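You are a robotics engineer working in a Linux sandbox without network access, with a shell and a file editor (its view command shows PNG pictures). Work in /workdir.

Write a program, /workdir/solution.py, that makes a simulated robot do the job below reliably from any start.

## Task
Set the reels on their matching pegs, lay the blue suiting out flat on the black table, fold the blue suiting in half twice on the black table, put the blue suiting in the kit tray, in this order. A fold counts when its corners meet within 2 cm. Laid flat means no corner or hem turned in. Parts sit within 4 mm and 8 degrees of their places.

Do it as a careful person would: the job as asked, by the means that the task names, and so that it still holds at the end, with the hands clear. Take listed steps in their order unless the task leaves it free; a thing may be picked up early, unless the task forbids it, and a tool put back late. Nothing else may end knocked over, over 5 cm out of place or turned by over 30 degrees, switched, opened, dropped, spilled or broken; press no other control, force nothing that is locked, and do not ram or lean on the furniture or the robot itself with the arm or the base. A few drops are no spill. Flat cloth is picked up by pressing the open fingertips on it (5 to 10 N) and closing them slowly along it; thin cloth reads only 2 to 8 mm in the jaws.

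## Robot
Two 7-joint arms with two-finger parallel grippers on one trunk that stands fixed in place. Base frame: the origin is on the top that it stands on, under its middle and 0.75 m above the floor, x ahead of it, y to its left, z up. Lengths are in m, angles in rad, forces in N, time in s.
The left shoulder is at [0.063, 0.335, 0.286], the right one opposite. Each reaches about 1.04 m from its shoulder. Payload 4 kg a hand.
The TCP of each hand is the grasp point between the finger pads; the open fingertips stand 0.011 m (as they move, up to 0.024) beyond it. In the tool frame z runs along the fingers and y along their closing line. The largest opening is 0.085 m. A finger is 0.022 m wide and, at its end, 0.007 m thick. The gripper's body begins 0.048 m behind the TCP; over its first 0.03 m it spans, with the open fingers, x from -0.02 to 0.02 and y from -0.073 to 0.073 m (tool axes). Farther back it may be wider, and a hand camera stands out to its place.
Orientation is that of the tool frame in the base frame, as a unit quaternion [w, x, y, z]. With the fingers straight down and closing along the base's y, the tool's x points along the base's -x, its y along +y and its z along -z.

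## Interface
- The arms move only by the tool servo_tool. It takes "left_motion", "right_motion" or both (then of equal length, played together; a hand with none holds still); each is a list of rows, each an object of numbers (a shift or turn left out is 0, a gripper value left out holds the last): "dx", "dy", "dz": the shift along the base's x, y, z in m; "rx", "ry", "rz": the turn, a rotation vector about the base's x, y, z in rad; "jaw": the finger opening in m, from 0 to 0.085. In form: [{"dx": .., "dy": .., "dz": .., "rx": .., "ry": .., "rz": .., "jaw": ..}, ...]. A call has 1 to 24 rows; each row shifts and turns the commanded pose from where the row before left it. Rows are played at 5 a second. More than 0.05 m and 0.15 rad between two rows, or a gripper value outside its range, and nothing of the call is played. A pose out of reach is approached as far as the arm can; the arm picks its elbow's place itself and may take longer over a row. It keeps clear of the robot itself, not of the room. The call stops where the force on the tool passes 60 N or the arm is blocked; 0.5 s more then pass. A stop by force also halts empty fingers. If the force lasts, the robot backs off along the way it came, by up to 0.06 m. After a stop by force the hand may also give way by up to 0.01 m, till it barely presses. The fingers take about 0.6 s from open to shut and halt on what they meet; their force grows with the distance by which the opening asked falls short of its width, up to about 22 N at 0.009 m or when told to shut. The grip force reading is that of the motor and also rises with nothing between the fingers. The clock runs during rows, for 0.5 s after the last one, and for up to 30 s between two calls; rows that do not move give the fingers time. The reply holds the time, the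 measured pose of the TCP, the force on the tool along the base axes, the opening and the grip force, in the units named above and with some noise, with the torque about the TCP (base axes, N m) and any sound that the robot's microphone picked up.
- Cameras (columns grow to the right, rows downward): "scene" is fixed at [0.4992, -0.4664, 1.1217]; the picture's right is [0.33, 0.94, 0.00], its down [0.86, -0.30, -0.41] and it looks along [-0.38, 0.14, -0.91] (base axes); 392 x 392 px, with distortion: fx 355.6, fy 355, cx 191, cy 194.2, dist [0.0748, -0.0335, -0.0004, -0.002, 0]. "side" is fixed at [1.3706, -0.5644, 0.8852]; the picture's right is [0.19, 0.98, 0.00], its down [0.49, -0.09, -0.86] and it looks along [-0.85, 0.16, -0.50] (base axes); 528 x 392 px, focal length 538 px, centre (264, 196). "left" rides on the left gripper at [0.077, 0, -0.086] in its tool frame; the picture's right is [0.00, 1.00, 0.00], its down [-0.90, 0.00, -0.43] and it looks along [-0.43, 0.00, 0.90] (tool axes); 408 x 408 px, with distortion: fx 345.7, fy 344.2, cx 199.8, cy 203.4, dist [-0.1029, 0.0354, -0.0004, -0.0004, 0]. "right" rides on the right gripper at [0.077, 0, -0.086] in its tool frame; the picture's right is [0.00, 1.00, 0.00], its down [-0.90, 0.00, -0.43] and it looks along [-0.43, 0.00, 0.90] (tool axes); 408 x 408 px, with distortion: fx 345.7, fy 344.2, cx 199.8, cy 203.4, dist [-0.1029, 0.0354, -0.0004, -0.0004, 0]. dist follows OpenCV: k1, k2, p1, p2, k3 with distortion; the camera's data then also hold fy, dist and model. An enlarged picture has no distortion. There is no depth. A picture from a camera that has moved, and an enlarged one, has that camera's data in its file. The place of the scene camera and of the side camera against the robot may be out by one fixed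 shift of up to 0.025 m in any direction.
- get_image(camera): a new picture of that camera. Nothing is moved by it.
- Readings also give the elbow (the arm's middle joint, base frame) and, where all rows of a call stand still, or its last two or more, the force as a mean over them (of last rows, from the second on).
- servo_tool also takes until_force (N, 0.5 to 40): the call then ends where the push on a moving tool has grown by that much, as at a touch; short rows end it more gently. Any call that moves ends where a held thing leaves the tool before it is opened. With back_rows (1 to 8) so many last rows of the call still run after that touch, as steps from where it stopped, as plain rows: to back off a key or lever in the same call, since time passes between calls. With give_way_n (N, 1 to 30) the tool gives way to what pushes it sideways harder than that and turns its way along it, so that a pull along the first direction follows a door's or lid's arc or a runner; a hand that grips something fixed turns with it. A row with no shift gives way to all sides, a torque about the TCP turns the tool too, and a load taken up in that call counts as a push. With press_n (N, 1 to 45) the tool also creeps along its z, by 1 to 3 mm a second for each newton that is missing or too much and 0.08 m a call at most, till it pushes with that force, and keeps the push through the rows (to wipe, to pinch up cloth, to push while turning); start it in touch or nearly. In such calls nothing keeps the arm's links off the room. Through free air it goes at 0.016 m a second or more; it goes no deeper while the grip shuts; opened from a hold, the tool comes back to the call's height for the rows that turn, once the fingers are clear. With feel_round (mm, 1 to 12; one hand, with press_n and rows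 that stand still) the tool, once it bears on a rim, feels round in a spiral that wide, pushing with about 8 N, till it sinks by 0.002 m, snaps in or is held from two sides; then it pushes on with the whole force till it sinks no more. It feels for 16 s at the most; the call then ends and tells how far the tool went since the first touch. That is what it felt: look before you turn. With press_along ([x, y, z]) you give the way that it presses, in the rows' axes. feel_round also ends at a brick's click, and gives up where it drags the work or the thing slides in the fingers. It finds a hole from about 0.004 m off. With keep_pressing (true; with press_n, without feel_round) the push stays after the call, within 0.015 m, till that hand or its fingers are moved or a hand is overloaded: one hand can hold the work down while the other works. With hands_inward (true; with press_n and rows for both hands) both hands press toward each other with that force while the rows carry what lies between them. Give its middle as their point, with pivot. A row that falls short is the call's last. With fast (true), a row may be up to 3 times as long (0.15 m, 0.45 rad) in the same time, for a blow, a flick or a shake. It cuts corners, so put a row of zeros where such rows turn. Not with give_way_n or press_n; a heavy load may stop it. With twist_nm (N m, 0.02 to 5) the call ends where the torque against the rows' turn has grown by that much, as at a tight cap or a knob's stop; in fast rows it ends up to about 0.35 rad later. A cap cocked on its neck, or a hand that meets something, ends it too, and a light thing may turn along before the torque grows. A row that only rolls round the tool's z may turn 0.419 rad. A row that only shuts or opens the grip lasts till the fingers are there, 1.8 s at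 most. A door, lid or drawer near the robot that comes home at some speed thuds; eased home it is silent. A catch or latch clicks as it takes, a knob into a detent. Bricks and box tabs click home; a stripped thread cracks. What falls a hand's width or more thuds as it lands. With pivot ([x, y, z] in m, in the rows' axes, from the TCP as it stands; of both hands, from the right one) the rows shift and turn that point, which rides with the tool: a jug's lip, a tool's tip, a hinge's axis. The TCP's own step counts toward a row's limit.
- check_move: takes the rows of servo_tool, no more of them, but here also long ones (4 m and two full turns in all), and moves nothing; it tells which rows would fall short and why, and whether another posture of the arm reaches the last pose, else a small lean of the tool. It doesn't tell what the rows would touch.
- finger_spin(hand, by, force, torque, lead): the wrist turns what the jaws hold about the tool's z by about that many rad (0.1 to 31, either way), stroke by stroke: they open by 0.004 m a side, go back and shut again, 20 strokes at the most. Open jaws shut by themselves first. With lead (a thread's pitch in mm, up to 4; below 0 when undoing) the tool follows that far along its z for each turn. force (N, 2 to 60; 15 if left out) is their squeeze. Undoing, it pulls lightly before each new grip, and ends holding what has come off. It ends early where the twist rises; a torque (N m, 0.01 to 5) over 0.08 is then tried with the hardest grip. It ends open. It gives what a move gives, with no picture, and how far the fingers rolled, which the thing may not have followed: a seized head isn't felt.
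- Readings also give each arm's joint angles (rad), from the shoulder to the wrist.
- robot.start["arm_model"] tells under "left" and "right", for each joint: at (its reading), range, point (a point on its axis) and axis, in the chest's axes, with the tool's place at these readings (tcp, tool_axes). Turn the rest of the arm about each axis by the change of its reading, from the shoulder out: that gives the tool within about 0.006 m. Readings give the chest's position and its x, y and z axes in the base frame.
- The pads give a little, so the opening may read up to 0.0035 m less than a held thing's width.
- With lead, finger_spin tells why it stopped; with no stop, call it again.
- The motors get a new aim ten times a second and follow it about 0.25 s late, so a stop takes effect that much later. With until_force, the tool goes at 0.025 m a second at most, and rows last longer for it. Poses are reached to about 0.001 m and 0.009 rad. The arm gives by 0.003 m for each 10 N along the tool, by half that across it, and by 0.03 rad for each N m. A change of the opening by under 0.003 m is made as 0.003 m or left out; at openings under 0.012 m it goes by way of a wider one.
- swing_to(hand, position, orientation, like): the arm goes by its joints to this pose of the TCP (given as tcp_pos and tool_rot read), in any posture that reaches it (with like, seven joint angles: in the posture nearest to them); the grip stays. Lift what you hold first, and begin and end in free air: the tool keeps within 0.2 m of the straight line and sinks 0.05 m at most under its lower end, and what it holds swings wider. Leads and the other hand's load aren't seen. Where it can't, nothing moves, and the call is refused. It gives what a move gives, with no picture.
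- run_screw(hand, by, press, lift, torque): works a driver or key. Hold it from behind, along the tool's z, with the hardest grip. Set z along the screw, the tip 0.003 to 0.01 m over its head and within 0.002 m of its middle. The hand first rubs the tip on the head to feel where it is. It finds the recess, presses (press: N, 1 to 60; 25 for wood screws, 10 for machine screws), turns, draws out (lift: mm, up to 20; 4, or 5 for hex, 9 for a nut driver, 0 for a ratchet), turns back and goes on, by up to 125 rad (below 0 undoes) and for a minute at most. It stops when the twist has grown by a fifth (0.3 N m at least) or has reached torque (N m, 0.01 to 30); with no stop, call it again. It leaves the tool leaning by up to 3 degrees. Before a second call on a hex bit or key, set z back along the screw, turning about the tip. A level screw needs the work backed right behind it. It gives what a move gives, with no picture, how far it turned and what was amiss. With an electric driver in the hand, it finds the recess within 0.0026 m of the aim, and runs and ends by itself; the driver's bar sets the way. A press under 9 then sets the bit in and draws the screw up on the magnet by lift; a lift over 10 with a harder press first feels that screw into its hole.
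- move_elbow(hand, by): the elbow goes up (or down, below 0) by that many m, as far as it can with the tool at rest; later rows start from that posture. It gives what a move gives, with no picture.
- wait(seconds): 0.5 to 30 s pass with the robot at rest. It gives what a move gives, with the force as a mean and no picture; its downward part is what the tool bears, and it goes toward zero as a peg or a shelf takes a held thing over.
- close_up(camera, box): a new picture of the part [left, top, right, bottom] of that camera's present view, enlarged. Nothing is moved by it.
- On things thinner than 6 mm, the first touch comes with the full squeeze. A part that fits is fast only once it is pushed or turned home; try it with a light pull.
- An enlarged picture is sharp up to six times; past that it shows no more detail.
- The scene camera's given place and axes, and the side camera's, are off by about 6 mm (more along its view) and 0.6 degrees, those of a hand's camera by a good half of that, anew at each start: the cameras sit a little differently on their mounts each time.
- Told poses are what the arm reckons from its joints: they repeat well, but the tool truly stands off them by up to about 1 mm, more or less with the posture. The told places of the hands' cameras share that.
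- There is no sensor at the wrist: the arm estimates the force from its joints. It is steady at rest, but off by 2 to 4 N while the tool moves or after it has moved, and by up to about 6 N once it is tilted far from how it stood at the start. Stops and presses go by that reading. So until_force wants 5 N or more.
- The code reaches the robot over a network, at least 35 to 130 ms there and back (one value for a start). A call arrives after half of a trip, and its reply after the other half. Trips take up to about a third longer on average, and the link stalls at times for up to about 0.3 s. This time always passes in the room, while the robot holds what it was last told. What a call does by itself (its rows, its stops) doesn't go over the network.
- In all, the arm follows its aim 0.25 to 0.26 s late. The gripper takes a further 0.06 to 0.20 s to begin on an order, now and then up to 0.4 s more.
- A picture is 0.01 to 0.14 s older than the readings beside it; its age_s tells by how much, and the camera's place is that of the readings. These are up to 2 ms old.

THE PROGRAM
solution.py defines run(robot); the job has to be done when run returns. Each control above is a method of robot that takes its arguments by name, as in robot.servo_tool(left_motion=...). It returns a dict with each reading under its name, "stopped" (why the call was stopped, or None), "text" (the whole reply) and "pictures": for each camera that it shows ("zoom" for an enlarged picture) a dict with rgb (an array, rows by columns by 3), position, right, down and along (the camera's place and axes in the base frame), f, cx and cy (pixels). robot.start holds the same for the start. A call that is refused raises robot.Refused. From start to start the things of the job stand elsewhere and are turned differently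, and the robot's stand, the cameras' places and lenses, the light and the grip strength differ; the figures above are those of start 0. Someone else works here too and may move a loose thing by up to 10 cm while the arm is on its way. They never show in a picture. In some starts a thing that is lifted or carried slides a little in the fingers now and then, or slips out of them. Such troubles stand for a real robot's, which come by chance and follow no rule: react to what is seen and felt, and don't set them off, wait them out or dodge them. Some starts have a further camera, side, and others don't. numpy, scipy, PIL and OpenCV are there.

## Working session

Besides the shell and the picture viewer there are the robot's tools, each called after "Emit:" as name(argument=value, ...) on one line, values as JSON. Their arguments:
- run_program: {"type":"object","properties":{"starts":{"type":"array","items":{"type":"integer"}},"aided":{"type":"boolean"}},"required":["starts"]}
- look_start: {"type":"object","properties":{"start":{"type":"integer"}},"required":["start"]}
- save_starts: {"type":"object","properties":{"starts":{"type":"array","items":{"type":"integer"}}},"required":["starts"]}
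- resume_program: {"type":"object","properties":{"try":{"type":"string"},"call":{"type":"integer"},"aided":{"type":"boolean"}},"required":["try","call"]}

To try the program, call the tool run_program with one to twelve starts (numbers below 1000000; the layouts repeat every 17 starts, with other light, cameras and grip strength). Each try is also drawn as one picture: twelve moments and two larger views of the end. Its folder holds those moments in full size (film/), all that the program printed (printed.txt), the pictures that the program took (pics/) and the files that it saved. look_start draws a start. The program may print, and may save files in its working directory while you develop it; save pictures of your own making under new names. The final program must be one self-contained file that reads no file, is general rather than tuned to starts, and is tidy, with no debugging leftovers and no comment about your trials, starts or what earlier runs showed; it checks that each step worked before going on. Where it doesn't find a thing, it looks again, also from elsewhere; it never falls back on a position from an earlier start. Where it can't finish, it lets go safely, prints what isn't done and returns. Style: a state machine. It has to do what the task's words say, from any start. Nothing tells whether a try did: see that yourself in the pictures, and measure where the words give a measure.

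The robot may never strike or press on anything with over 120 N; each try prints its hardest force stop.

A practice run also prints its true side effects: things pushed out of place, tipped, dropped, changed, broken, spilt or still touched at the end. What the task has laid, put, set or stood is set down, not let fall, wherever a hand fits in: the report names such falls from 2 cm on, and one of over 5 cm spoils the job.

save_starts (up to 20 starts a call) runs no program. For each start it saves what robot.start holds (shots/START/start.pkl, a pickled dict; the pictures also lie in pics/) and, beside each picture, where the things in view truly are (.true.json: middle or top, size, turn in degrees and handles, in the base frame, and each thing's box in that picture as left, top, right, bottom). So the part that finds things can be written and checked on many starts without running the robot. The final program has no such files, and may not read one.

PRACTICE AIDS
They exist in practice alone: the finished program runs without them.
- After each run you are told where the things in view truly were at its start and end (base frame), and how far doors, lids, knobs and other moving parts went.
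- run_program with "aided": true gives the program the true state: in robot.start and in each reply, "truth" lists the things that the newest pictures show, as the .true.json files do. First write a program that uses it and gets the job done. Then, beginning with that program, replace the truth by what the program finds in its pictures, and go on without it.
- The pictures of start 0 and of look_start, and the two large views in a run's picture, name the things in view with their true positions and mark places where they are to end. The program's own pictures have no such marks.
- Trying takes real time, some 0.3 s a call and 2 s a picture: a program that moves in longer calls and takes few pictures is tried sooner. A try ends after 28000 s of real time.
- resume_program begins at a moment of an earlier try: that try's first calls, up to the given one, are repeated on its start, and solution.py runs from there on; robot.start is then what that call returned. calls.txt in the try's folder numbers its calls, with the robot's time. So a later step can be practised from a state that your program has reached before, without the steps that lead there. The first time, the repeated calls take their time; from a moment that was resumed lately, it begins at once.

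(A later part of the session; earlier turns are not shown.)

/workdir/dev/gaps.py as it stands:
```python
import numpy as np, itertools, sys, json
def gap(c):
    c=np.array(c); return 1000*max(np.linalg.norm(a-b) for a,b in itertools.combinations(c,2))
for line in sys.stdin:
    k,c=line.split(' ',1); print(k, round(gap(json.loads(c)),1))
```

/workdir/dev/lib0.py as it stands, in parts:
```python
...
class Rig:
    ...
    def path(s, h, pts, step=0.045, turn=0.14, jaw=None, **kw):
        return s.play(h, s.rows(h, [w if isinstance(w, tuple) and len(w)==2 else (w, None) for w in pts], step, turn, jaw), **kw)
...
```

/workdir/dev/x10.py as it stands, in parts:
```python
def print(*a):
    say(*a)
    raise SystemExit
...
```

Emit:
run_program(starts=[713,714,715,716,717,718,719,720,721,722,723,724], aided=false)

```text
start 713: the program ran to its end; ended at 440 s after 222 calls; force stops 0; side effects: none; picture: runs/074_start713/film.png
truly, at the start (base frame, m): kit tray middle [0.234, -0.107, 0.02], turned 1.0 degrees; cream thread reel middle [0.286, -0.176, 0.031], turned 1.0 degrees; teal thread reel middle [0.18, -0.17, 0.031], turned 1.0 degrees; orange thread reel middle [0.192, -0.088, 0.031], turned 1.0 degrees; purple thread reel middle [0.29, -0.094, 0.031], turned 1.0 degrees; blue suiting middle [0.036, -0.708, 0.012], its own corners [[-0.044, -0.736, 0.0], [-0.028, -0.631, 0.0], [0.005, -0.647, 0.034], [0.156, -0.796, 0.0]], 35% lying open; black table top [-0.057, -0.128, 0.0], turned 90.0 degrees; kit tray top [0.235, -0.137, 0.005], turned 1.0 degrees
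truly, at the end (base frame, m): kit tray middle [0.234, -0.107, 0.02], turned 1.0 degrees; cream thread reel middle [0.15, 0.003, 0.031], turned 2.0 degrees; teal thread reel middle [0.204, 0.004, 0.031], turned 2.0 degrees; orange thread reel middle [0.259, 0.006, 0.031], turned 1.0 degrees; purple thread reel middle [0.313, 0.007, 0.031], turned 1.0 degrees; blue suiting middle [0.238, -0.136, 0.007], its own corners [[0.315, -0.197, 0.006], [0.317, -0.195, 0.005], [0.32, -0.192, 0.006], [0.317, -0.193, 0.006]], 26% lying open; black table top [-0.057, -0.128, 0.0], turned 90.0 degrees; kit tray top [0.235, -0.137, 0.005], turned 1.0 degrees
done

start 714: the program ran to its end; ended at 459 s after 236 calls; force stops 0; side effects: none; picture: runs/074_start714/film.png
truly, at the start (base frame, m): kit tray middle [0.19, -0.056, 0.02], turned -4.0 degrees; cream thread reel middle [0.235, -0.129, 0.031], turned -4.0 degrees; teal thread reel middle [0.131, -0.114, 0.031], turned -4.0 degrees; orange thread reel middle [0.149, -0.033, 0.031], turned -4.0 degrees; purple thread reel middle [0.246, -0.048, 0.031], turned -4.0 degrees; blue suiting middle [0.043, -0.79, 0.013], its own corners [[-0.052, -0.8, 0.0], [-0.028, -0.708, 0.0], [0.006, -0.696, 0.003], [0.137, -0.892, 0.0]], 33% lying open; black table top [-0.057, -0.129, 0.0], turned 90.0 degrees; kit tray top [0.188, -0.086, 0.005], turned -4.0 degrees
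truly, at the end (base frame, m): kit tray middle [0.19, -0.056, 0.02], turned -4.0 degrees; cream thread reel middle [0.115, 0.06, 0.031], turned -4.0 degrees; teal thread reel middle [0.169, 0.058, 0.031], turned -3.0 degrees; orange thread reel middle [0.224, 0.055, 0.031], turned -3.0 degrees; purple thread reel middle [0.279, 0.05, 0.031], turned -3.0 degrees; blue suiting middle [0.187, -0.089, 0.007], its own corners [[0.262, -0.156, 0.005], [0.261, -0.157, 0.006], [0.261, -0.157, 0.006], [0.25, -0.158, 0.007]], 27% lying open; black table top [-0.057, -0.129, 0.0], turned 90.0 degrees; kit tray top [0.188, -0.086, 0.005], turned -4.0 degrees
done

start 715: the program ran to its end; ended at 569 s after 265 calls; force stops 0; side effects: none; picture: runs/074_start715/film.png
truly, at the start (base frame, m): kit tray middle [0.199, -0.074, 0.02], turned 3.0 degrees; cream thread reel middle [0.252, -0.142, 0.031], turned 3.0 degrees; teal thread reel middle [0.147, -0.139, 0.031], turned 3.0 degrees; orange thread reel middle [0.156, -0.056, 0.031], turned 3.0 degrees; purple thread reel middle [0.254, -0.06, 0.031], turned 3.0 degrees; blue suiting middle [0.022, -0.807, 0.014], its own corners [[-0.07, -0.821, 0.0], [-0.02, -0.708, 0.0], [-0.008, -0.748, 0.003], [0.1, -0.916, 0.0]], 28% lying open; black table top [-0.057, -0.128, 0.0], turned 90.0 degrees; kit tray top [0.2, -0.105, 0.005], turned 3.0 degrees
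truly, at the end (base frame, m): kit tray middle [0.199, -0.074, 0.02], turned 3.0 degrees; cream thread reel middle [0.111, 0.033, 0.031], turned 3.0 degrees; teal thread reel middle [0.166, 0.037, 0.031], turned 3.0 degrees; orange thread reel middle [0.221, 0.04, 0.031], turned 3.0 degrees; purple thread reel middle [0.276, 0.042, 0.031], turned 2.0 degrees; blue suiting middle [0.201, -0.106, 0.007], its own corners [[0.283, -0.16, 0.005], [0.284, -0.16, 0.006], [0.286, -0.161, 0.007], [0.276, -0.164, 0.007]], 26% lying open; black table top [-0.057, -0.128, 0.0], turned 90.0 degrees; kit tray top [0.2, -0.104, 0.005], turned 3.0 degrees
done

start 716: the program ran to its end; ended at 478 s after 242 calls; force stops 0; side effects: none; picture: runs/074_start716/film.png
truly, at the start (base frame, m): kit tray middle [0.221, -0.154, 0.02], turned 89.0 degrees; cream thread reel middle [0.292, -0.105, 0.031], turned 89.0 degrees; teal thread reel middle [0.283, -0.21, 0.031], turned 89.0 degrees; orange thread reel middle [0.201, -0.196, 0.031], turned 89.0 degrees; purple thread reel middle [0.21, -0.098, 0.031], turned 89.0 degrees; blue suiting middle [0.09, -0.758, 0.013], its own corners [[0.029, -0.821, 0.004], [0.01, -0.695, 0.014], [0.05, -0.722, 0.02], [0.215, -0.829, 0.0]], 32% lying open; black table top [-0.057, -0.128, 0.0], turned 90.0 degrees; kit tray top [0.252, -0.155, 0.005], turned 89.0 degrees
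truly, at the end (base frame, m): kit tray middle [0.221, -0.154, 0.02], turned 89.0 degrees; cream thread reel middle [0.108, -0.235, 0.031], turned 89.0 degrees; teal thread reel middle [0.109, -0.181, 0.031], turned 89.0 degrees; orange thread reel middle [0.109, -0.125, 0.031], turned 89.0 degrees; purple thread reel middle [0.11, -0.07, 0.031], turned 90.0 degrees; blue suiting middle [0.249, -0.155, 0.007], its own corners [[0.325, -0.221, 0.008], [0.321, -0.222, 0.006], [0.32, -0.223, 0.008], [0.326, -0.214, 0.008]], 26% lying open; black table top [-0.057, -0.128, 0.0], turned 90.0 degrees; kit tray top [0.252, -0.155, 0.005], turned 89.0 degrees
survey_tray: a reel doesn't stand anywhere in sight
survey_tray: a reel doesn't stand anywhere in sight
done

start 717: the program ran to its end; ended at 2054 s after 950 calls; force stops 0; side effects: none; picture: runs/074_start717/film.png
truly, at the start (base frame, m): kit tray middle [0.226, -0.1, 0.02], turned 172.0 degrees; cream thread reel middle [0.186, -0.023, 0.031], turned 172.0 degrees; teal thread reel middle [0.289, -0.047, 0.031], turned 172.0 degrees; orange thread reel middle [0.264, -0.126, 0.031], turned 172.0 degrees; purple thread reel middle [0.169, -0.104, 0.031], turned 172.0 degrees; blue suiting middle [0.095, -0.826, 0.014], its own corners [[0.006, -0.848, 0.002], [0.021, -0.738, 0.0], [0.055, -0.762, 0.001], [0.211, -0.891, 0.0]], 29% lying open; black table top [-0.057, -0.129, 0.0], turned 90.0 degrees; kit tray top [0.23, -0.07, 0.005], turned 172.0 degrees
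truly, at the end (base frame, m): kit tray middle [0.226, -0.1, 0.02], turned 172.0 degrees; cream thread reel middle [0.291, -0.223, 0.031], turned 171.0 degrees; teal thread reel middle [0.236, -0.216, 0.031], turned 172.0 degrees; orange thread reel middle [0.181, -0.207, 0.031], turned 172.0 degrees; purple thread reel middle [0.127, -0.199, 0.031], turned 172.0 degrees; blue suiting middle [0.23, -0.068, 0.007], its own corners [[0.29, -0.142, 0.008], [0.295, -0.143, 0.006], [0.294, -0.145, 0.006], [0.292, -0.142, 0.005]], 26% lying open; black table top [-0.057, -0.129, 0.0], turned 90.0 degrees; kit tray top [0.23, -0.07, 0.005], turned 172.0 degrees
smooth: the right hand fell short of its pose
done

start 718: the program ran to its end; ended at 889 s after 433 calls; force stops 0; side effects: none; picture: runs/074_start718/film.png
truly, at the start (base frame, m): kit tray middle [0.22, -0.071, 0.02], turned -2.0 degrees; cream thread reel middle [0.268, -0.142, 0.031], turned -2.0 degrees; teal thread reel middle [0.163, -0.131, 0.031], turned -2.0 degrees; orange thread reel middle [0.179, -0.049, 0.031], turned -2.0 degrees; purple thread reel middle [0.276, -0.06, 0.031], turned -2.0 degrees; blue suiting middle [0.092, -0.765, 0.012], its own corners [[0.01, -0.77, 0.0], [0.044, -0.674, 0.0], [0.104, -0.668, 0.036], [0.184, -0.881, 0.0]], 37% lying open; black table top [-0.057, -0.128, 0.0], turned 90.0 degrees; kit tray top [0.219, -0.101, 0.005], turned -2.0 degrees
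truly, at the end (base frame, m): kit tray middle [0.22, -0.07, 0.02], turned -2.0 degrees; cream thread reel middle [0.143, 0.045, 0.031], turned -2.0 degrees; teal thread reel middle [0.196, 0.043, 0.031], turned -2.0 degrees; orange thread reel middle [0.252, 0.041, 0.031], turned -2.0 degrees; purple thread reel middle [0.307, 0.039, 0.031], turned -2.0 degrees; blue suiting middle [0.221, -0.099, 0.007], its own corners [[0.295, -0.166, 0.006], [0.296, -0.162, 0.006], [0.297, -0.164, 0.005], [0.287, -0.167, 0.007]], 26% lying open; black table top [-0.057, -0.128, 0.0], turned 90.0 degrees; kit tray top [0.219, -0.101, 0.005], turned -2.0 degrees
spread: stopped in row 17 (right hand): the held thing left the tool; the commanded pose is now the measured one
done

start 719: the program ran to its end; ended at 395 s after 203 calls; force stops 0; side effects: none; picture: runs/074_start719/film.png
truly, at the start (base frame, m): kit tray middle [0.237, -0.073, 0.02], turned 9.0 degrees; cream thread reel middle [0.298, -0.134, 0.031], turned 9.0 degrees; teal thread reel middle [0.193, -0.143, 0.031], turned 9.0 degrees; orange thread reel middle [0.192, -0.06, 0.031], turned 9.0 degrees; purple thread reel middle [0.29, -0.053, 0.031], turned 9.0 degrees; blue suiting middle [0.078, -0.795, 0.015], its own corners [[-0.015, -0.844, 0.019], [0.003, -0.724, 0.018], [0.043, -0.719, 0.0], [0.185, -0.871, 0.0]], 29% lying open; black table top [-0.057, -0.129, 0.0], turned 90.0 degrees; kit tray top [0.242, -0.104, 0.005], turned 9.0 degrees
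truly, at the end (base frame, m): kit tray middle [0.237, -0.073, 0.02], turned 9.0 degrees; cream thread reel middle [0.137, 0.025, 0.031], turned 9.0 degrees; teal thread reel middle [0.191, 0.033, 0.031], turned 10.0 degrees; orange thread reel middle [0.246, 0.042, 0.031], turned 9.0 degrees; purple thread reel middle [0.301, 0.051, 0.031], turned 10.0 degrees; blue suiting middle [0.24, -0.1, 0.007], its own corners [[0.328, -0.145, 0.005], [0.326, -0.152, 0.005], [0.33, -0.148, 0.006], [0.319, -0.148, 0.007]], 27% lying open; black table top [-0.057, -0.129, 0.0], turned 90.0 degrees; kit tray top [0.242, -0.103, 0.005], turned 9.0 degrees
done

start 720: the program ran to its end; ended at 453 s after 227 calls; force stops 0; side effects: none; picture: runs/074_start720/film.png
truly, at the start (base frame, m): kit tray middle [0.183, -0.093, 0.02], turned 179.0 degrees; cream thread reel middle [0.134, -0.022, 0.031], turned 179.0 degrees; teal thread reel middle [0.239, -0.032, 0.031], turned 179.0 degrees; orange thread reel middle [0.224, -0.114, 0.031], turned 179.0 degrees; purple thread reel middle [0.126, -0.104, 0.031], turned 179.0 degrees; blue suiting middle [0.062, -0.809, 0.013], its own corners [[-0.023, -0.846, 0.0], [0.011, -0.722, 0.0], [0.031, -0.721, 0.002], [0.159, -0.913, 0.0]], 33% lying open; black table top [-0.057, -0.228, 0.0], turned 90.0 degrees; kit tray top [0.183, -0.063, 0.005], turned 179.0 degrees
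truly, at the end (base frame, m): kit tray middle [0.183, -0.093, 0.02], turned 179.0 degrees; cream thread reel middle [0.263, -0.207, 0.031], turned 179.0 degrees; teal thread reel middle [0.209, -0.206, 0.031], turned 179.0 degrees; orange thread reel middle [0.154, -0.205, 0.031], turned 179.0 degrees; purple thread reel middle [0.098, -0.204, 0.031], turned 179.0 degrees; blue suiting middle [0.183, -0.064, 0.007], its own corners [[0.263, -0.128, 0.007], [0.26, -0.126, 0.006], [0.255, -0.128, 0.007], [0.262, -0.115, 0.006]], 27% lying open; black table top [-0.057, -0.228, 0.0], turned 90.0 degrees; kit tray top [0.183, -0.063, 0.005], turned 179.0 degrees
done

start 721: the program ran to its end; ended at 609 s after 303 calls; force stops 0; side effects: none; picture: runs/074_start721/film.png
truly, at the start (base frame, m): kit tray middle [0.19, -0.018, 0.02], turned -174.0 degrees; cream thread reel middle [0.133, 0.046, 0.031], turned -174.0 degrees; teal thread reel middle [0.238, 0.05, 0.031], turned -174.0 degrees; orange thread reel middle [0.234, -0.033, 0.031], turned -174.0 degrees; purple thread reel middle [0.136, -0.036, 0.031], turned -174.0 degrees; blue suiting middle [0.013, -0.764, 0.014], its own corners [[-0.054, -0.803, 0.0], [-0.077, -0.708, 0.022], [-0.045, -0.712, 0.002], [0.139, -0.829, 0.0]], 29% lying open; black table top [-0.057, -0.128, 0.0], turned 90.0 degrees; kit tray top [0.187, 0.012, 0.005], turned -174.0 degrees
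truly, at the end (base frame, m): kit tray middle [0.19, -0.018, 0.02], turned -174.0 degrees; cream thread reel middle [0.285, -0.12, 0.031], turned -174.0 degrees; teal thread reel middle [0.23, -0.126, 0.031], turned -174.0 degrees; orange thread reel middle [0.175, -0.132, 0.031], turned -174.0 degrees; purple thread reel middle [0.12, -0.137, 0.031], turned -174.0 degrees; blue suiting middle [0.189, 0.01, 0.007], its own corners [[0.27, -0.044, 0.005], [0.272, -0.045, 0.006], [0.274, -0.04, 0.006], [0.263, -0.046, 0.007]], 26% lying open; black table top [-0.057, -0.128, 0.0], turned 90.0 degrees; kit tray top [0.187, 0.012, 0.005], turned -174.0 degrees
done

start 722: the program ran to its end; ended at 699 s after 337 calls; force stops 0; side effects: none; picture: runs/074_start722/film.png
truly, at the start (base frame, m): kit tray middle [0.21, -0.091, 0.02], turned 165.0 degrees; cream thread reel middle [0.181, -0.01, 0.031], turned 165.0 degrees; teal thread reel middle [0.28, -0.045, 0.031], turned 165.0 degrees; orange thread reel middle [0.246, -0.121, 0.031], turned 165.0 degrees; purple thread reel middle [0.153, -0.088, 0.031], turned 165.0 degrees; blue suiting middle [0.03, -0.778, 0.014], its own corners [[-0.055, -0.815, 0.008], [-0.047, -0.7, 0.02], [-0.013, -0.707, 0.0], [0.145, -0.828, 0.0]], 27% lying open; black table top [-0.057, -0.129, 0.0], turned 90.0 degrees; kit tray top [0.218, -0.061, 0.005], turned 165.0 degrees
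truly, at the end (base frame, m): kit tray middle [0.211, -0.091, 0.02], turned 165.0 degrees; cream thread reel middle [0.261, -0.22, 0.031], turned 165.0 degrees; teal thread reel middle [0.208, -0.205, 0.031], turned 165.0 degrees; orange thread reel middle [0.155, -0.192, 0.031], turned 165.0 degrees; purple thread reel middle [0.102, -0.177, 0.031], turned 165.0 degrees; blue suiting middle [0.221, -0.064, 0.007], its own corners [[0.28, -0.144, 0.006], [0.28, -0.144, 0.007], [0.275, -0.146, 0.008], [0.278, -0.143, 0.005]], 26% lying open; black table top [-0.057, -0.129, 0.0], turned 90.0 degrees; kit tray top [0.219, -0.061, 0.005], turned 165.0 degrees
done

start 723: the program ran to its end; ended at 529 s after 263 calls; force stops 0; side effects: none; picture: runs/074_start723/film.png
truly, at the start (base frame, m): kit tray middle [0.235, -0.069, 0.02], turned -8.0 degrees; cream thread reel middle [0.274, -0.146, 0.031], turned -8.0 degrees; teal thread reel middle [0.171, -0.122, 0.031], turned -8.0 degrees; orange thread reel middle [0.196, -0.043, 0.031], turned -8.0 degrees; purple thread reel middle [0.292, -0.065, 0.031], turned -8.0 degrees; blue suiting middle [0.091, -0.721, 0.015], its own corners [[0.005, -0.743, 0.01], [0.025, -0.647, 0.023], [0.046, -0.659, 0.004], [0.211, -0.792, 0.0]], 28% lying open; black table top [-0.057, -0.129, 0.0], turned 90.0 degrees; kit tray top [0.231, -0.099, 0.005], turned -8.0 degrees
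truly, at the end (base frame, m): kit tray middle [0.236, -0.068, 0.02], turned -9.0 degrees; cream thread reel middle [0.172, 0.055, 0.031], turned -9.0 degrees; teal thread reel middle [0.226, 0.047, 0.031], turned -8.0 degrees; orange thread reel middle [0.281, 0.039, 0.031], turned -9.0 degrees; purple thread reel middle [0.334, 0.031, 0.031], turned -9.0 degrees; blue suiting middle [0.233, -0.098, 0.01], its own corners [[0.305, -0.16, 0.007], [0.305, -0.161, 0.006], [0.306, -0.161, 0.005], [0.298, -0.158, 0.007]], 24% lying open; black table top [-0.057, -0.129, 0.0], turned 90.0 degrees; kit tray top [0.231, -0.098, 0.005], turned -9.0 degrees
done

start 724: the program ran to its end; ended at 452 s after 220 calls; force stops 0; side effects: none; picture: runs/074_start724/film.png
truly, at the start (base frame, m): kit tray middle [0.232, -0.001, 0.02], turned 5.0 degrees; cream thread reel middle [0.289, -0.066, 0.031], turned 5.0 degrees; teal thread reel middle [0.183, -0.068, 0.031], turned 5.0 degrees; orange thread reel middle [0.189, 0.015, 0.031], turned 5.0 degrees; purple thread reel middle [0.287, 0.016, 0.031], turned 5.0 degrees; blue suiting middle [0.02, -0.748, 0.014], its own corners [[-0.062, -0.771, 0.0], [-0.028, -0.649, 0.0], [-0.01, -0.704, 0.012], [0.107, -0.856, 0.0]], 30% lying open; black table top [-0.057, -0.129, 0.0], turned 90.0 degrees; kit tray top [0.235, -0.032, 0.005], turned 5.0 degrees
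truly, at the end (base frame, m): kit tray middle [0.232, -0.001, 0.02], turned 5.0 degrees; cream thread reel middle [0.139, 0.103, 0.031], turned 5.0 degrees; teal thread reel middle [0.195, 0.108, 0.031], turned 5.0 degrees; orange thread reel middle [0.25, 0.113, 0.031], turned 5.0 degrees; purple thread reel middle [0.304, 0.118, 0.031], turned 5.0 degrees; blue suiting middle [0.234, -0.03, 0.007], its own corners [[0.318, -0.083, 0.005], [0.316, -0.082, 0.006], [0.32, -0.084, 0.007], [0.313, -0.085, 0.007]], 26% lying open; black table top [-0.057, -0.129, 0.0], turned 90.0 degrees; kit tray top [0.235, -0.032, 0.005], turned 5.0 degrees
done
```

```bash
cd /workdir && cp solution.py solution_074.py.bak && python dev/gaps.py <<'EOF'
713 [[0.315, -0.197, 0.006], [0.317, -0.195, 0.005], [0.32, -0.192, 0.006], [0.317, -0.193, 0.006]]
714 [[0.262, -0.156, 0.005], [0.261, -0.157, 0.006], [0.261, -0.157, 0.006], [0.25, -0.158, 0.007]]
715 [[0.283, -0.16, 0.005], [0.284, -0.16, 0.006], [0.286, -0.161, 0.007], [0.276, -0.164, 0.007]]
716 [[0.325, -0.221, 0.008], [0.321, -0.222, 0.006], [0.32, -0.223, 0.008], [0.326, -0.214, 0.008]]
717 [[0.29, -0.142, 0.008], [0.295, -0.143, 0.006], [0.294, -0.145, 0.006], [0.292, -0.142, 0.005]]
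718 [[0.295, -0.166, 0.006], [0.296, -0.162, 0.006], [0.297, -0.164, 0.005], [0.287, -0.167, 0.007]]
719 [[0.328, -0.145, 0.005], [0.326, -0.152, 0.005], [0.33, -0.148, 0.006], [0.319, -0.148, 0.007]]
720 [[0.263, -0.128, 0.007], [0.26, -0.126, 0.006], [0.255, -0.128, 0.007], [0.262, -0.115, 0.006]]
721 [[0.27, -0.044, 0.005], [0.272, -0.045, 0.006], [0.274, -0.04, 0.006], [0.263, -0.046, 0.007]]
722 [[0.28, -0.144, 0.006], [0.28, -0.144, 0.007], [0.275, -0.146, 0.008], [0.278, -0.143, 0.005]]
723 [[0.305, -0.16, 0.007], [0.305, -0.161, 0.006], [0.306, -0.161, 0.005], [0.298, -0.158, 0.007]]
724 [[0.318, -0.083, 0.005], [0.316, -0.082, 0.006], [0.32, -0.084, 0.007], [0.313, -0.085, 0.007]]
EOF
python dev/cu.py 074; python - <<'EOF'
# reels against their pegs, from the reported true places
import numpy as np
R={713:((.234,-.107,1),[(.15,.003),(.204,.004),(.259,.006),(.313,.007)]),714:((.19,-.056,-4),[(.115,.06),(.169,.058),(.224,.055),(.279,.05)]),715:((.199,-.074,3),[(.111,.033),(.166,.037),(.221,.04),(.276,.042)]),716:((.221,-.154,89),[(.108,-.235),(.109,-.181),(.109,-.125),(.11,-.07)]),717:((.226,-.1,172),[(.291,-.223),(.236,-.216),(.181,-.207),(.127,-.199)]),718:((.22,-.07,-2),[(.143,.045),(.196,.043),(.252,.041),(.307,.039)]),719:((.237,-.073,9),[(.137,.025),(.191,.033),(.246,.042),(.301,.051)]),720:((.183,-.093,179),[(.263,-.207),(.209,-.206),(.154,-.205),(.098,-.204)]),721:((.19,-.018,-174),[(.285,-.12),(.23,-.126),(.175,-.132),(.12,-.137)]),722:((.211,-.091,165),[(.261,-.22),(.208,-.205),(.155,-.192),(.102,-.177)]),723:((.236,-.068,-9),[(.172,.055),(.226,.047),(.281,.039),(.334,.031)]),724:((.232,-.001,5),[(.139,.103),(.195,.108),(.25,.113),(.304,.118)])}
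for k,((x,y,a),r) in R.items():
    z=(np.array(r)@[1,1j]-(x+1j*y))*np.exp(-1j*np.radians(a)); p=(np.arange(4)-1.5)*.055+.1115j
    print(k,np.round(abs(z-p)*1000,1))
from PIL import Image, ImageDraw
import glob,json
fs=[f for f in sorted(glob.glob('/workdir/runs/074_start717/pics/*_zoom.png'),key=lambda f:int(f.split('/')[-1].split('_')[0]))]
W=170;n=11
im=Image.new('RGB',(n*W,W*((len(fs)+n-1)//n)))
for k,f in enumerate(fs):
    t=Image.open(f).convert('RGB').resize((W,W)); ImageDraw.Draw(t).text((2,2),f.split('/')[-1][:-9],fill=(255,255,0)); im.paste(t,((k%n)*W,(k//n)*W))
im.save('/workdir/view/m717.png')
EOF
```

```text
713 7.1
714 12.3
715 10.4
716 10.8
717 5.5
718 10.6
719 11.0
720 14.8
721 12.6
722 5.7
723 8.8
724 7.1
713 ['s0 0.0', 's1 0.0', 'p 0.0']
714 ['s0 9.1', 's1 8.4', 'p 0.0']
715 ['s0 7.7', 's1 5.7', 'p 6.9']
716 ['s0 0.0', 's1 10.1', 'p 0.0']
717 ['s0 0.0', 's1 12.7', 'p 17.6', 's0 inf', 's1 0.0', 's0 0.0', 's1 19.7', 'p 24.0', 's0 inf', 's1 0.2', 's0 0.0', 's1 5.2', 'p 4.8']
718 ['s0 0.0', 's1 0.0', 'p 0.0']
719 ['s0 9.2', 's1 7.0', 'p 10.8']
720 ['s0 0.0', 's1 15.9', 'p 15.2']
721 ['s0 9.2', 's1 10.3', 'p 10.4']
722 ['s0 0.0', 's1 5.2', 'p 0.0']
723 ['s0 0.1', 's1 2.3', 'p 3.2']
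724 ['s0 0.0', 's1 3.7', 'p 0.0']
713 [0.4 0.6 1.2 1.9]
714 [1.1 1.6 2.1 1.2]
715 [0.2 1.1 1.3 0.6]
716 [0.5 1.5 1.1 1.1]
717 [1.6 2.5 2.3 1.8]
718 [1.7 0.7 0.8 0.8]
719 [1.3 1.4 0.9 1. ]
720 [1.2 1.1 1.1 1.1]
721 [1.3 1.  0.7 0.6]
722 [0.8 1.1 0.7 0.6]
723 [0.1 0.6 1.2 2. ]
724 [1.1 0.3 0.6 0.9]
```

View /workdir/view/m717.png

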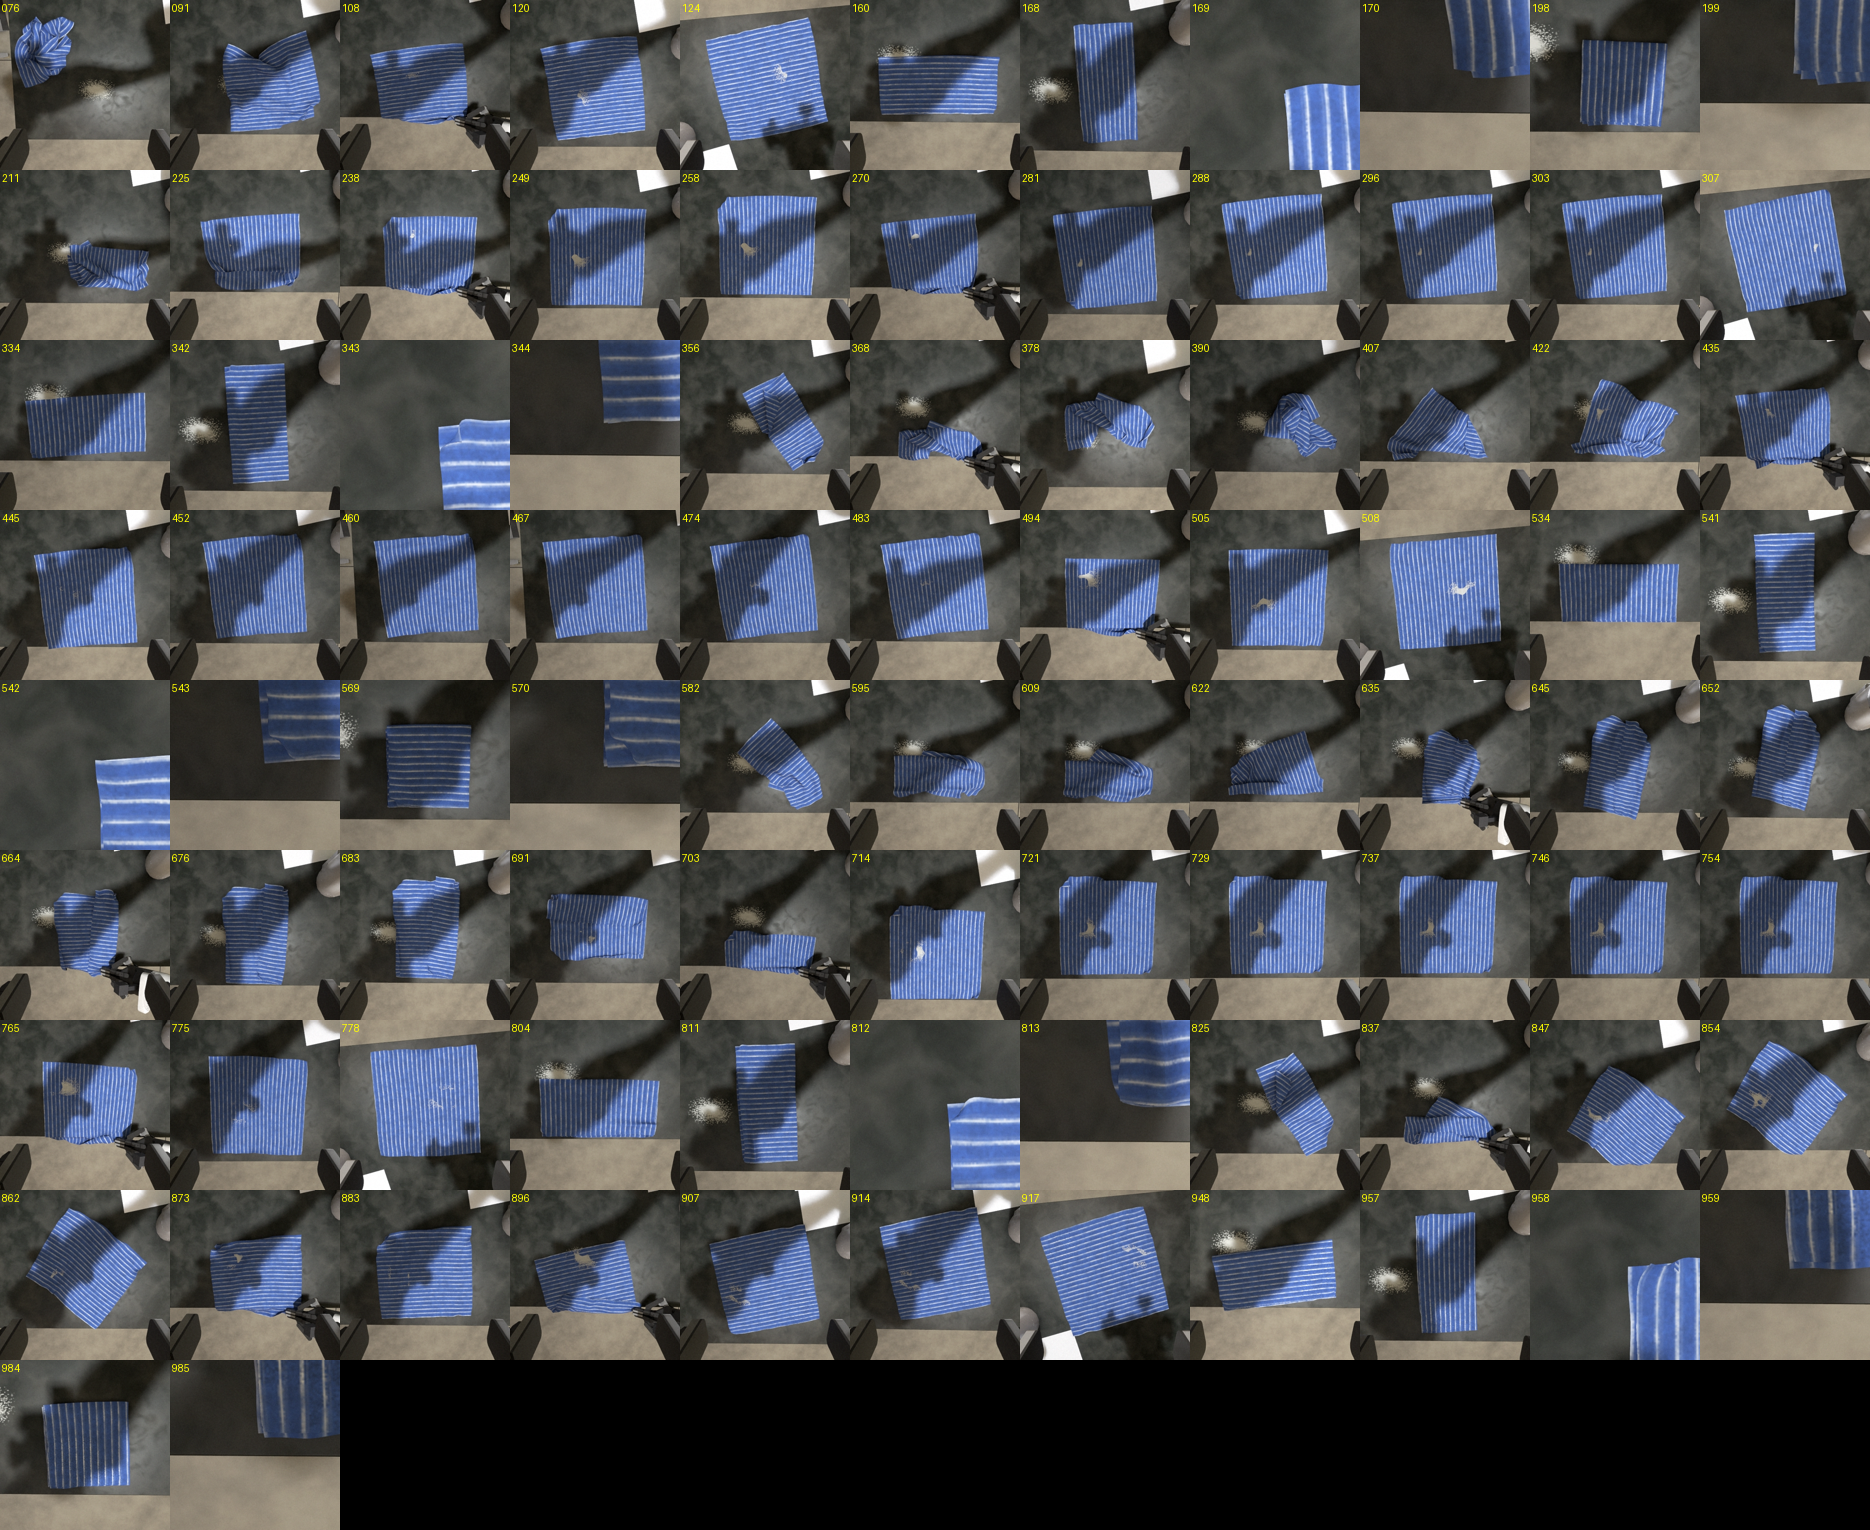

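View /workdir/runs/074_start723/film.png

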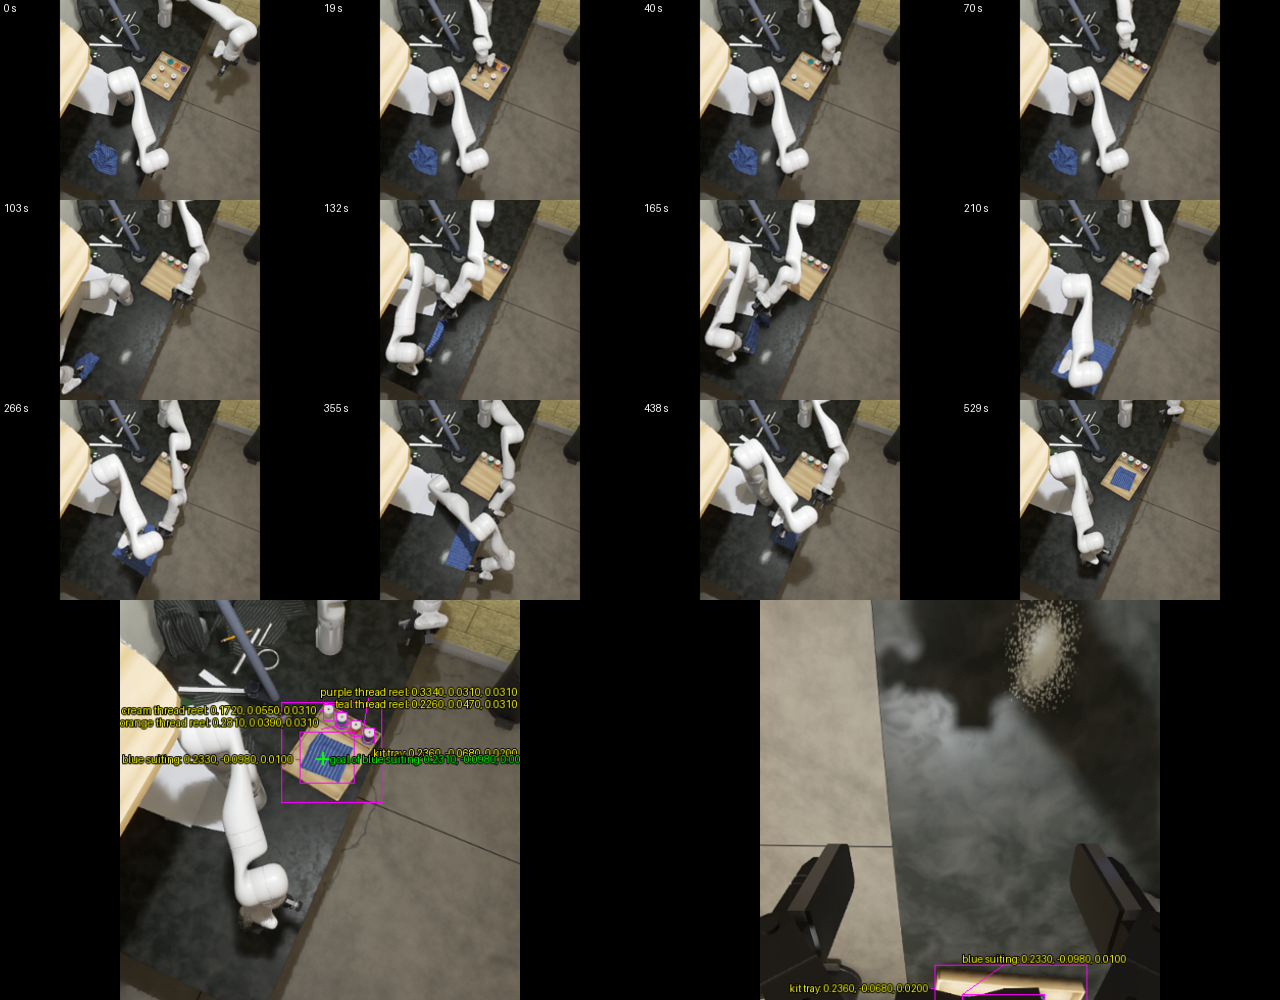

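```bash
cd /workdir && python - <<'EOF'
import glob,json,sys
import numpy as np
from PIL import Image, ImageDraw
sys.path.insert(0,'/workdir'); import solution as S
def load(f):
    p=json.load(open(f[:-4]+'.json')); p={k:(np.array(v) if isinstance(v,list) else v) for k,v in p.items()}; p['rgb']=np.array(Image.open(f).convert('RGB')); return p
num=lambda f:int(f.split('/')[-1].split('_')[0])
W=408
flat=Image.new('RGB',(4*W,3*W)); end=Image.new('RGB',(4*W,3*W))
for k,d in enumerate(sorted(glob.glob('runs/074_*'))):
    zs=sorted(glob.glob(d+'/pics/*_zoom.png'),key=num)
    g=[f for f in zs if load(f)['down'][0]<-0.8][-1]
    t=Image.open(g).convert('RGB'); ImageDraw.Draw(t).text((3,3),d[-3:]+' '+str(num(g)),fill=(255,255,0)); flat.paste(t,((k%4)*W,(k//4)*W))
    f=sorted(glob.glob(d+'/pics/*_left.png'),key=num)[-1]
    t=Image.open(f).convert('RGB'); ImageDraw.Draw(t).text((3,3),d[-3:]+' '+str(num(f)),fill=(255,255,0)); end.paste(t,((k%4)*W,(k//4)*W))
flat.save('view/flat074.png'); end.save('view/end074.png')
fs=sorted(glob.glob('runs/074_start716/pics/*_left.png'),key=num); print([num(f) for f in fs])
EOF
```

```text
[0, 3, 6, 8, 12, 19, 27, 34, 41, 48, 55, 63, 69, 71, 74, 168, 177, 207, 216, 222, 234, 236, 239, 243, 245, 247, 250, 252, 254, 277, 279, 282]
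```

View /workdir/view/flat074.png

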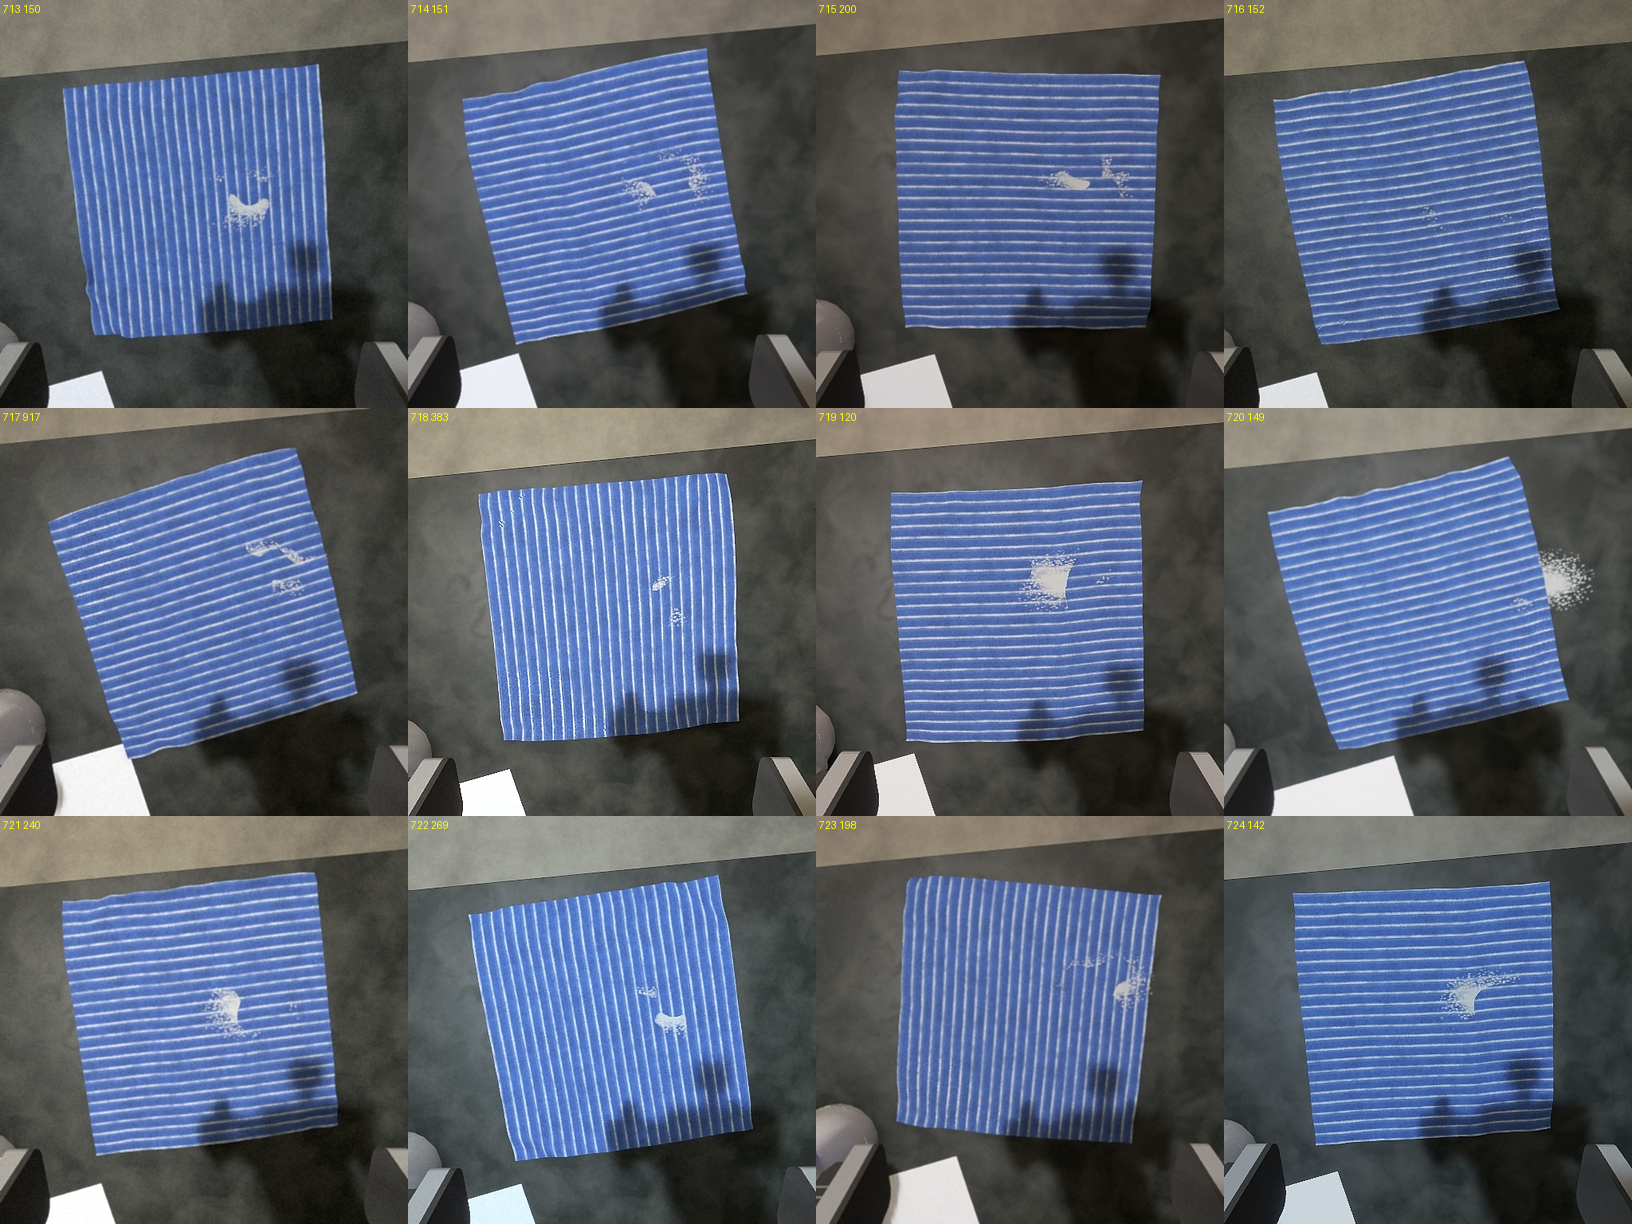

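View /workdir/view/end074.png

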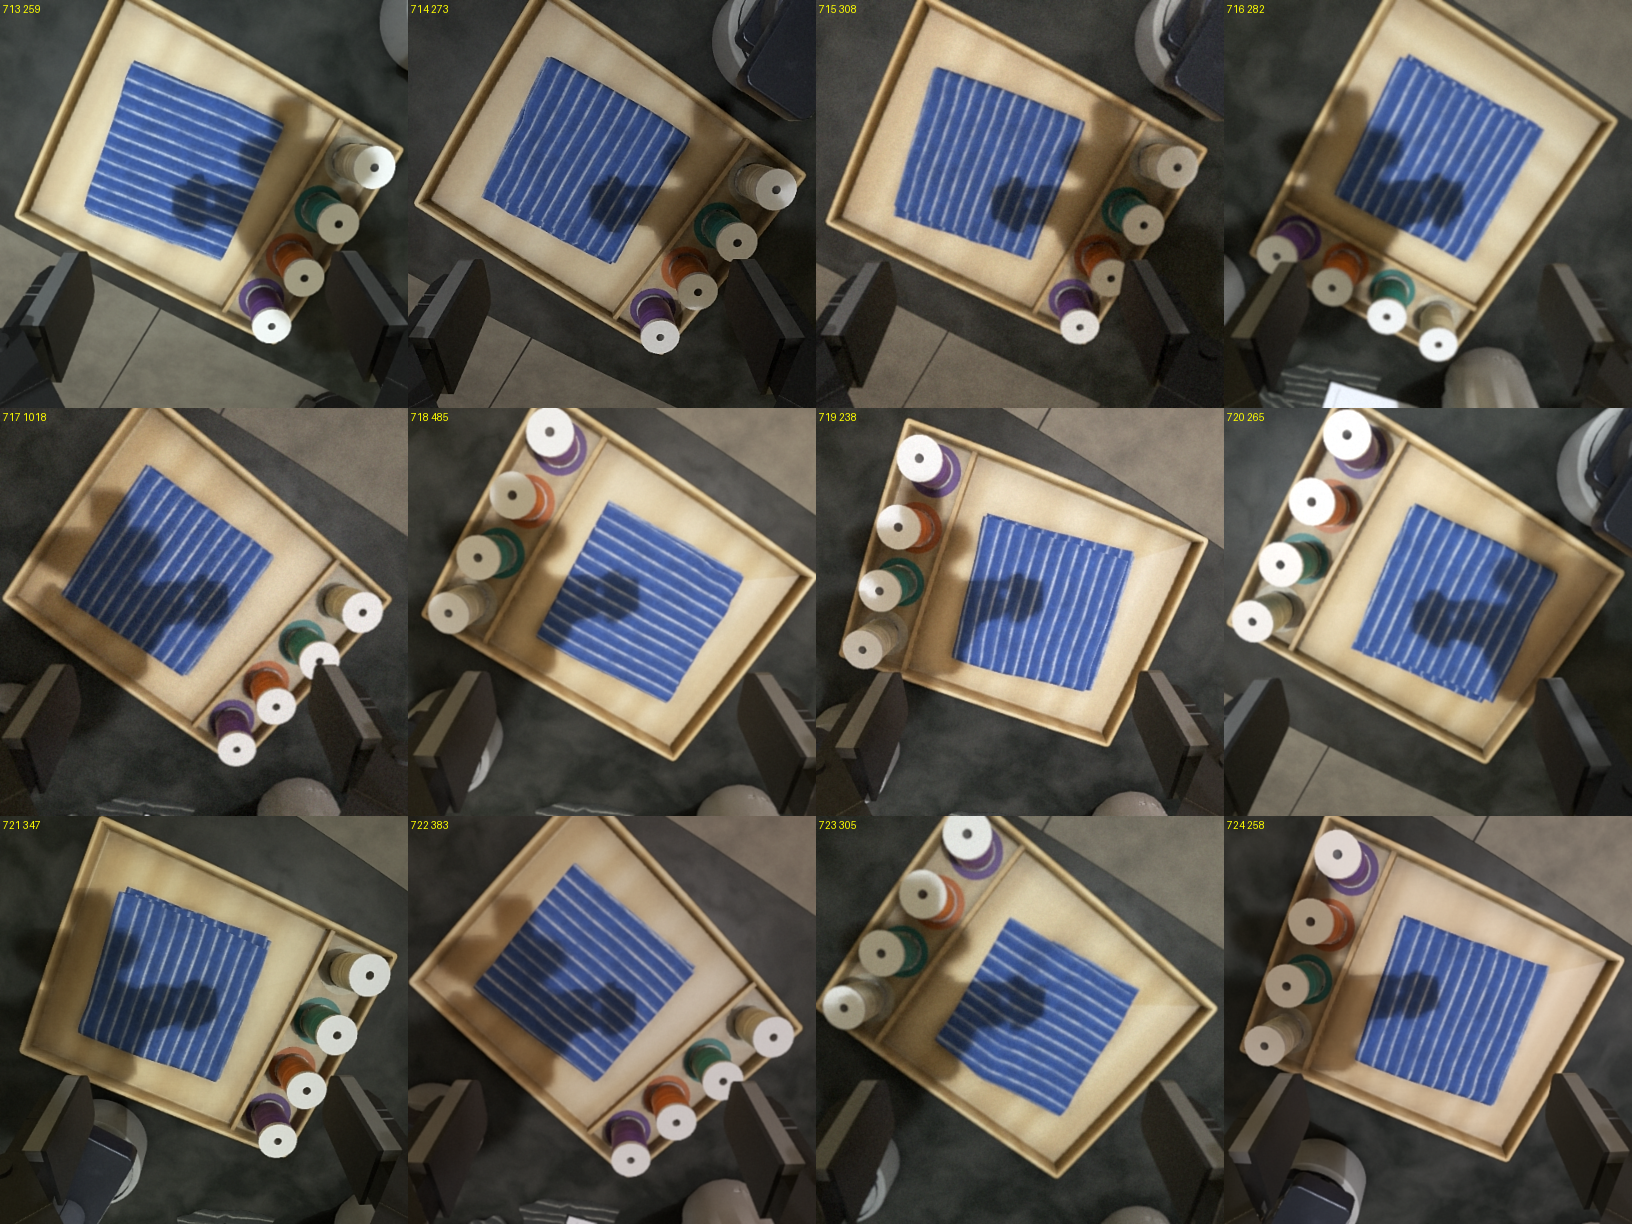

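```bash
cd /workdir && cmp solution.py runs/074_start724/solution.py && echo "same as the version that ran"; grep -nE "\bopen\(|pickle|truth|imread|\.load\(|TODO|debug|trial|start [0-9]" solution.py; grep -n "print(" solution.py; rm -f solution_069.py.bak solution_074.py.bak
```

```text
same as the version that ran
1687:                print(f"{state.__name__}: {trouble}")
1694:        print("not done: " + "; ".join(left) if left else "done")
```

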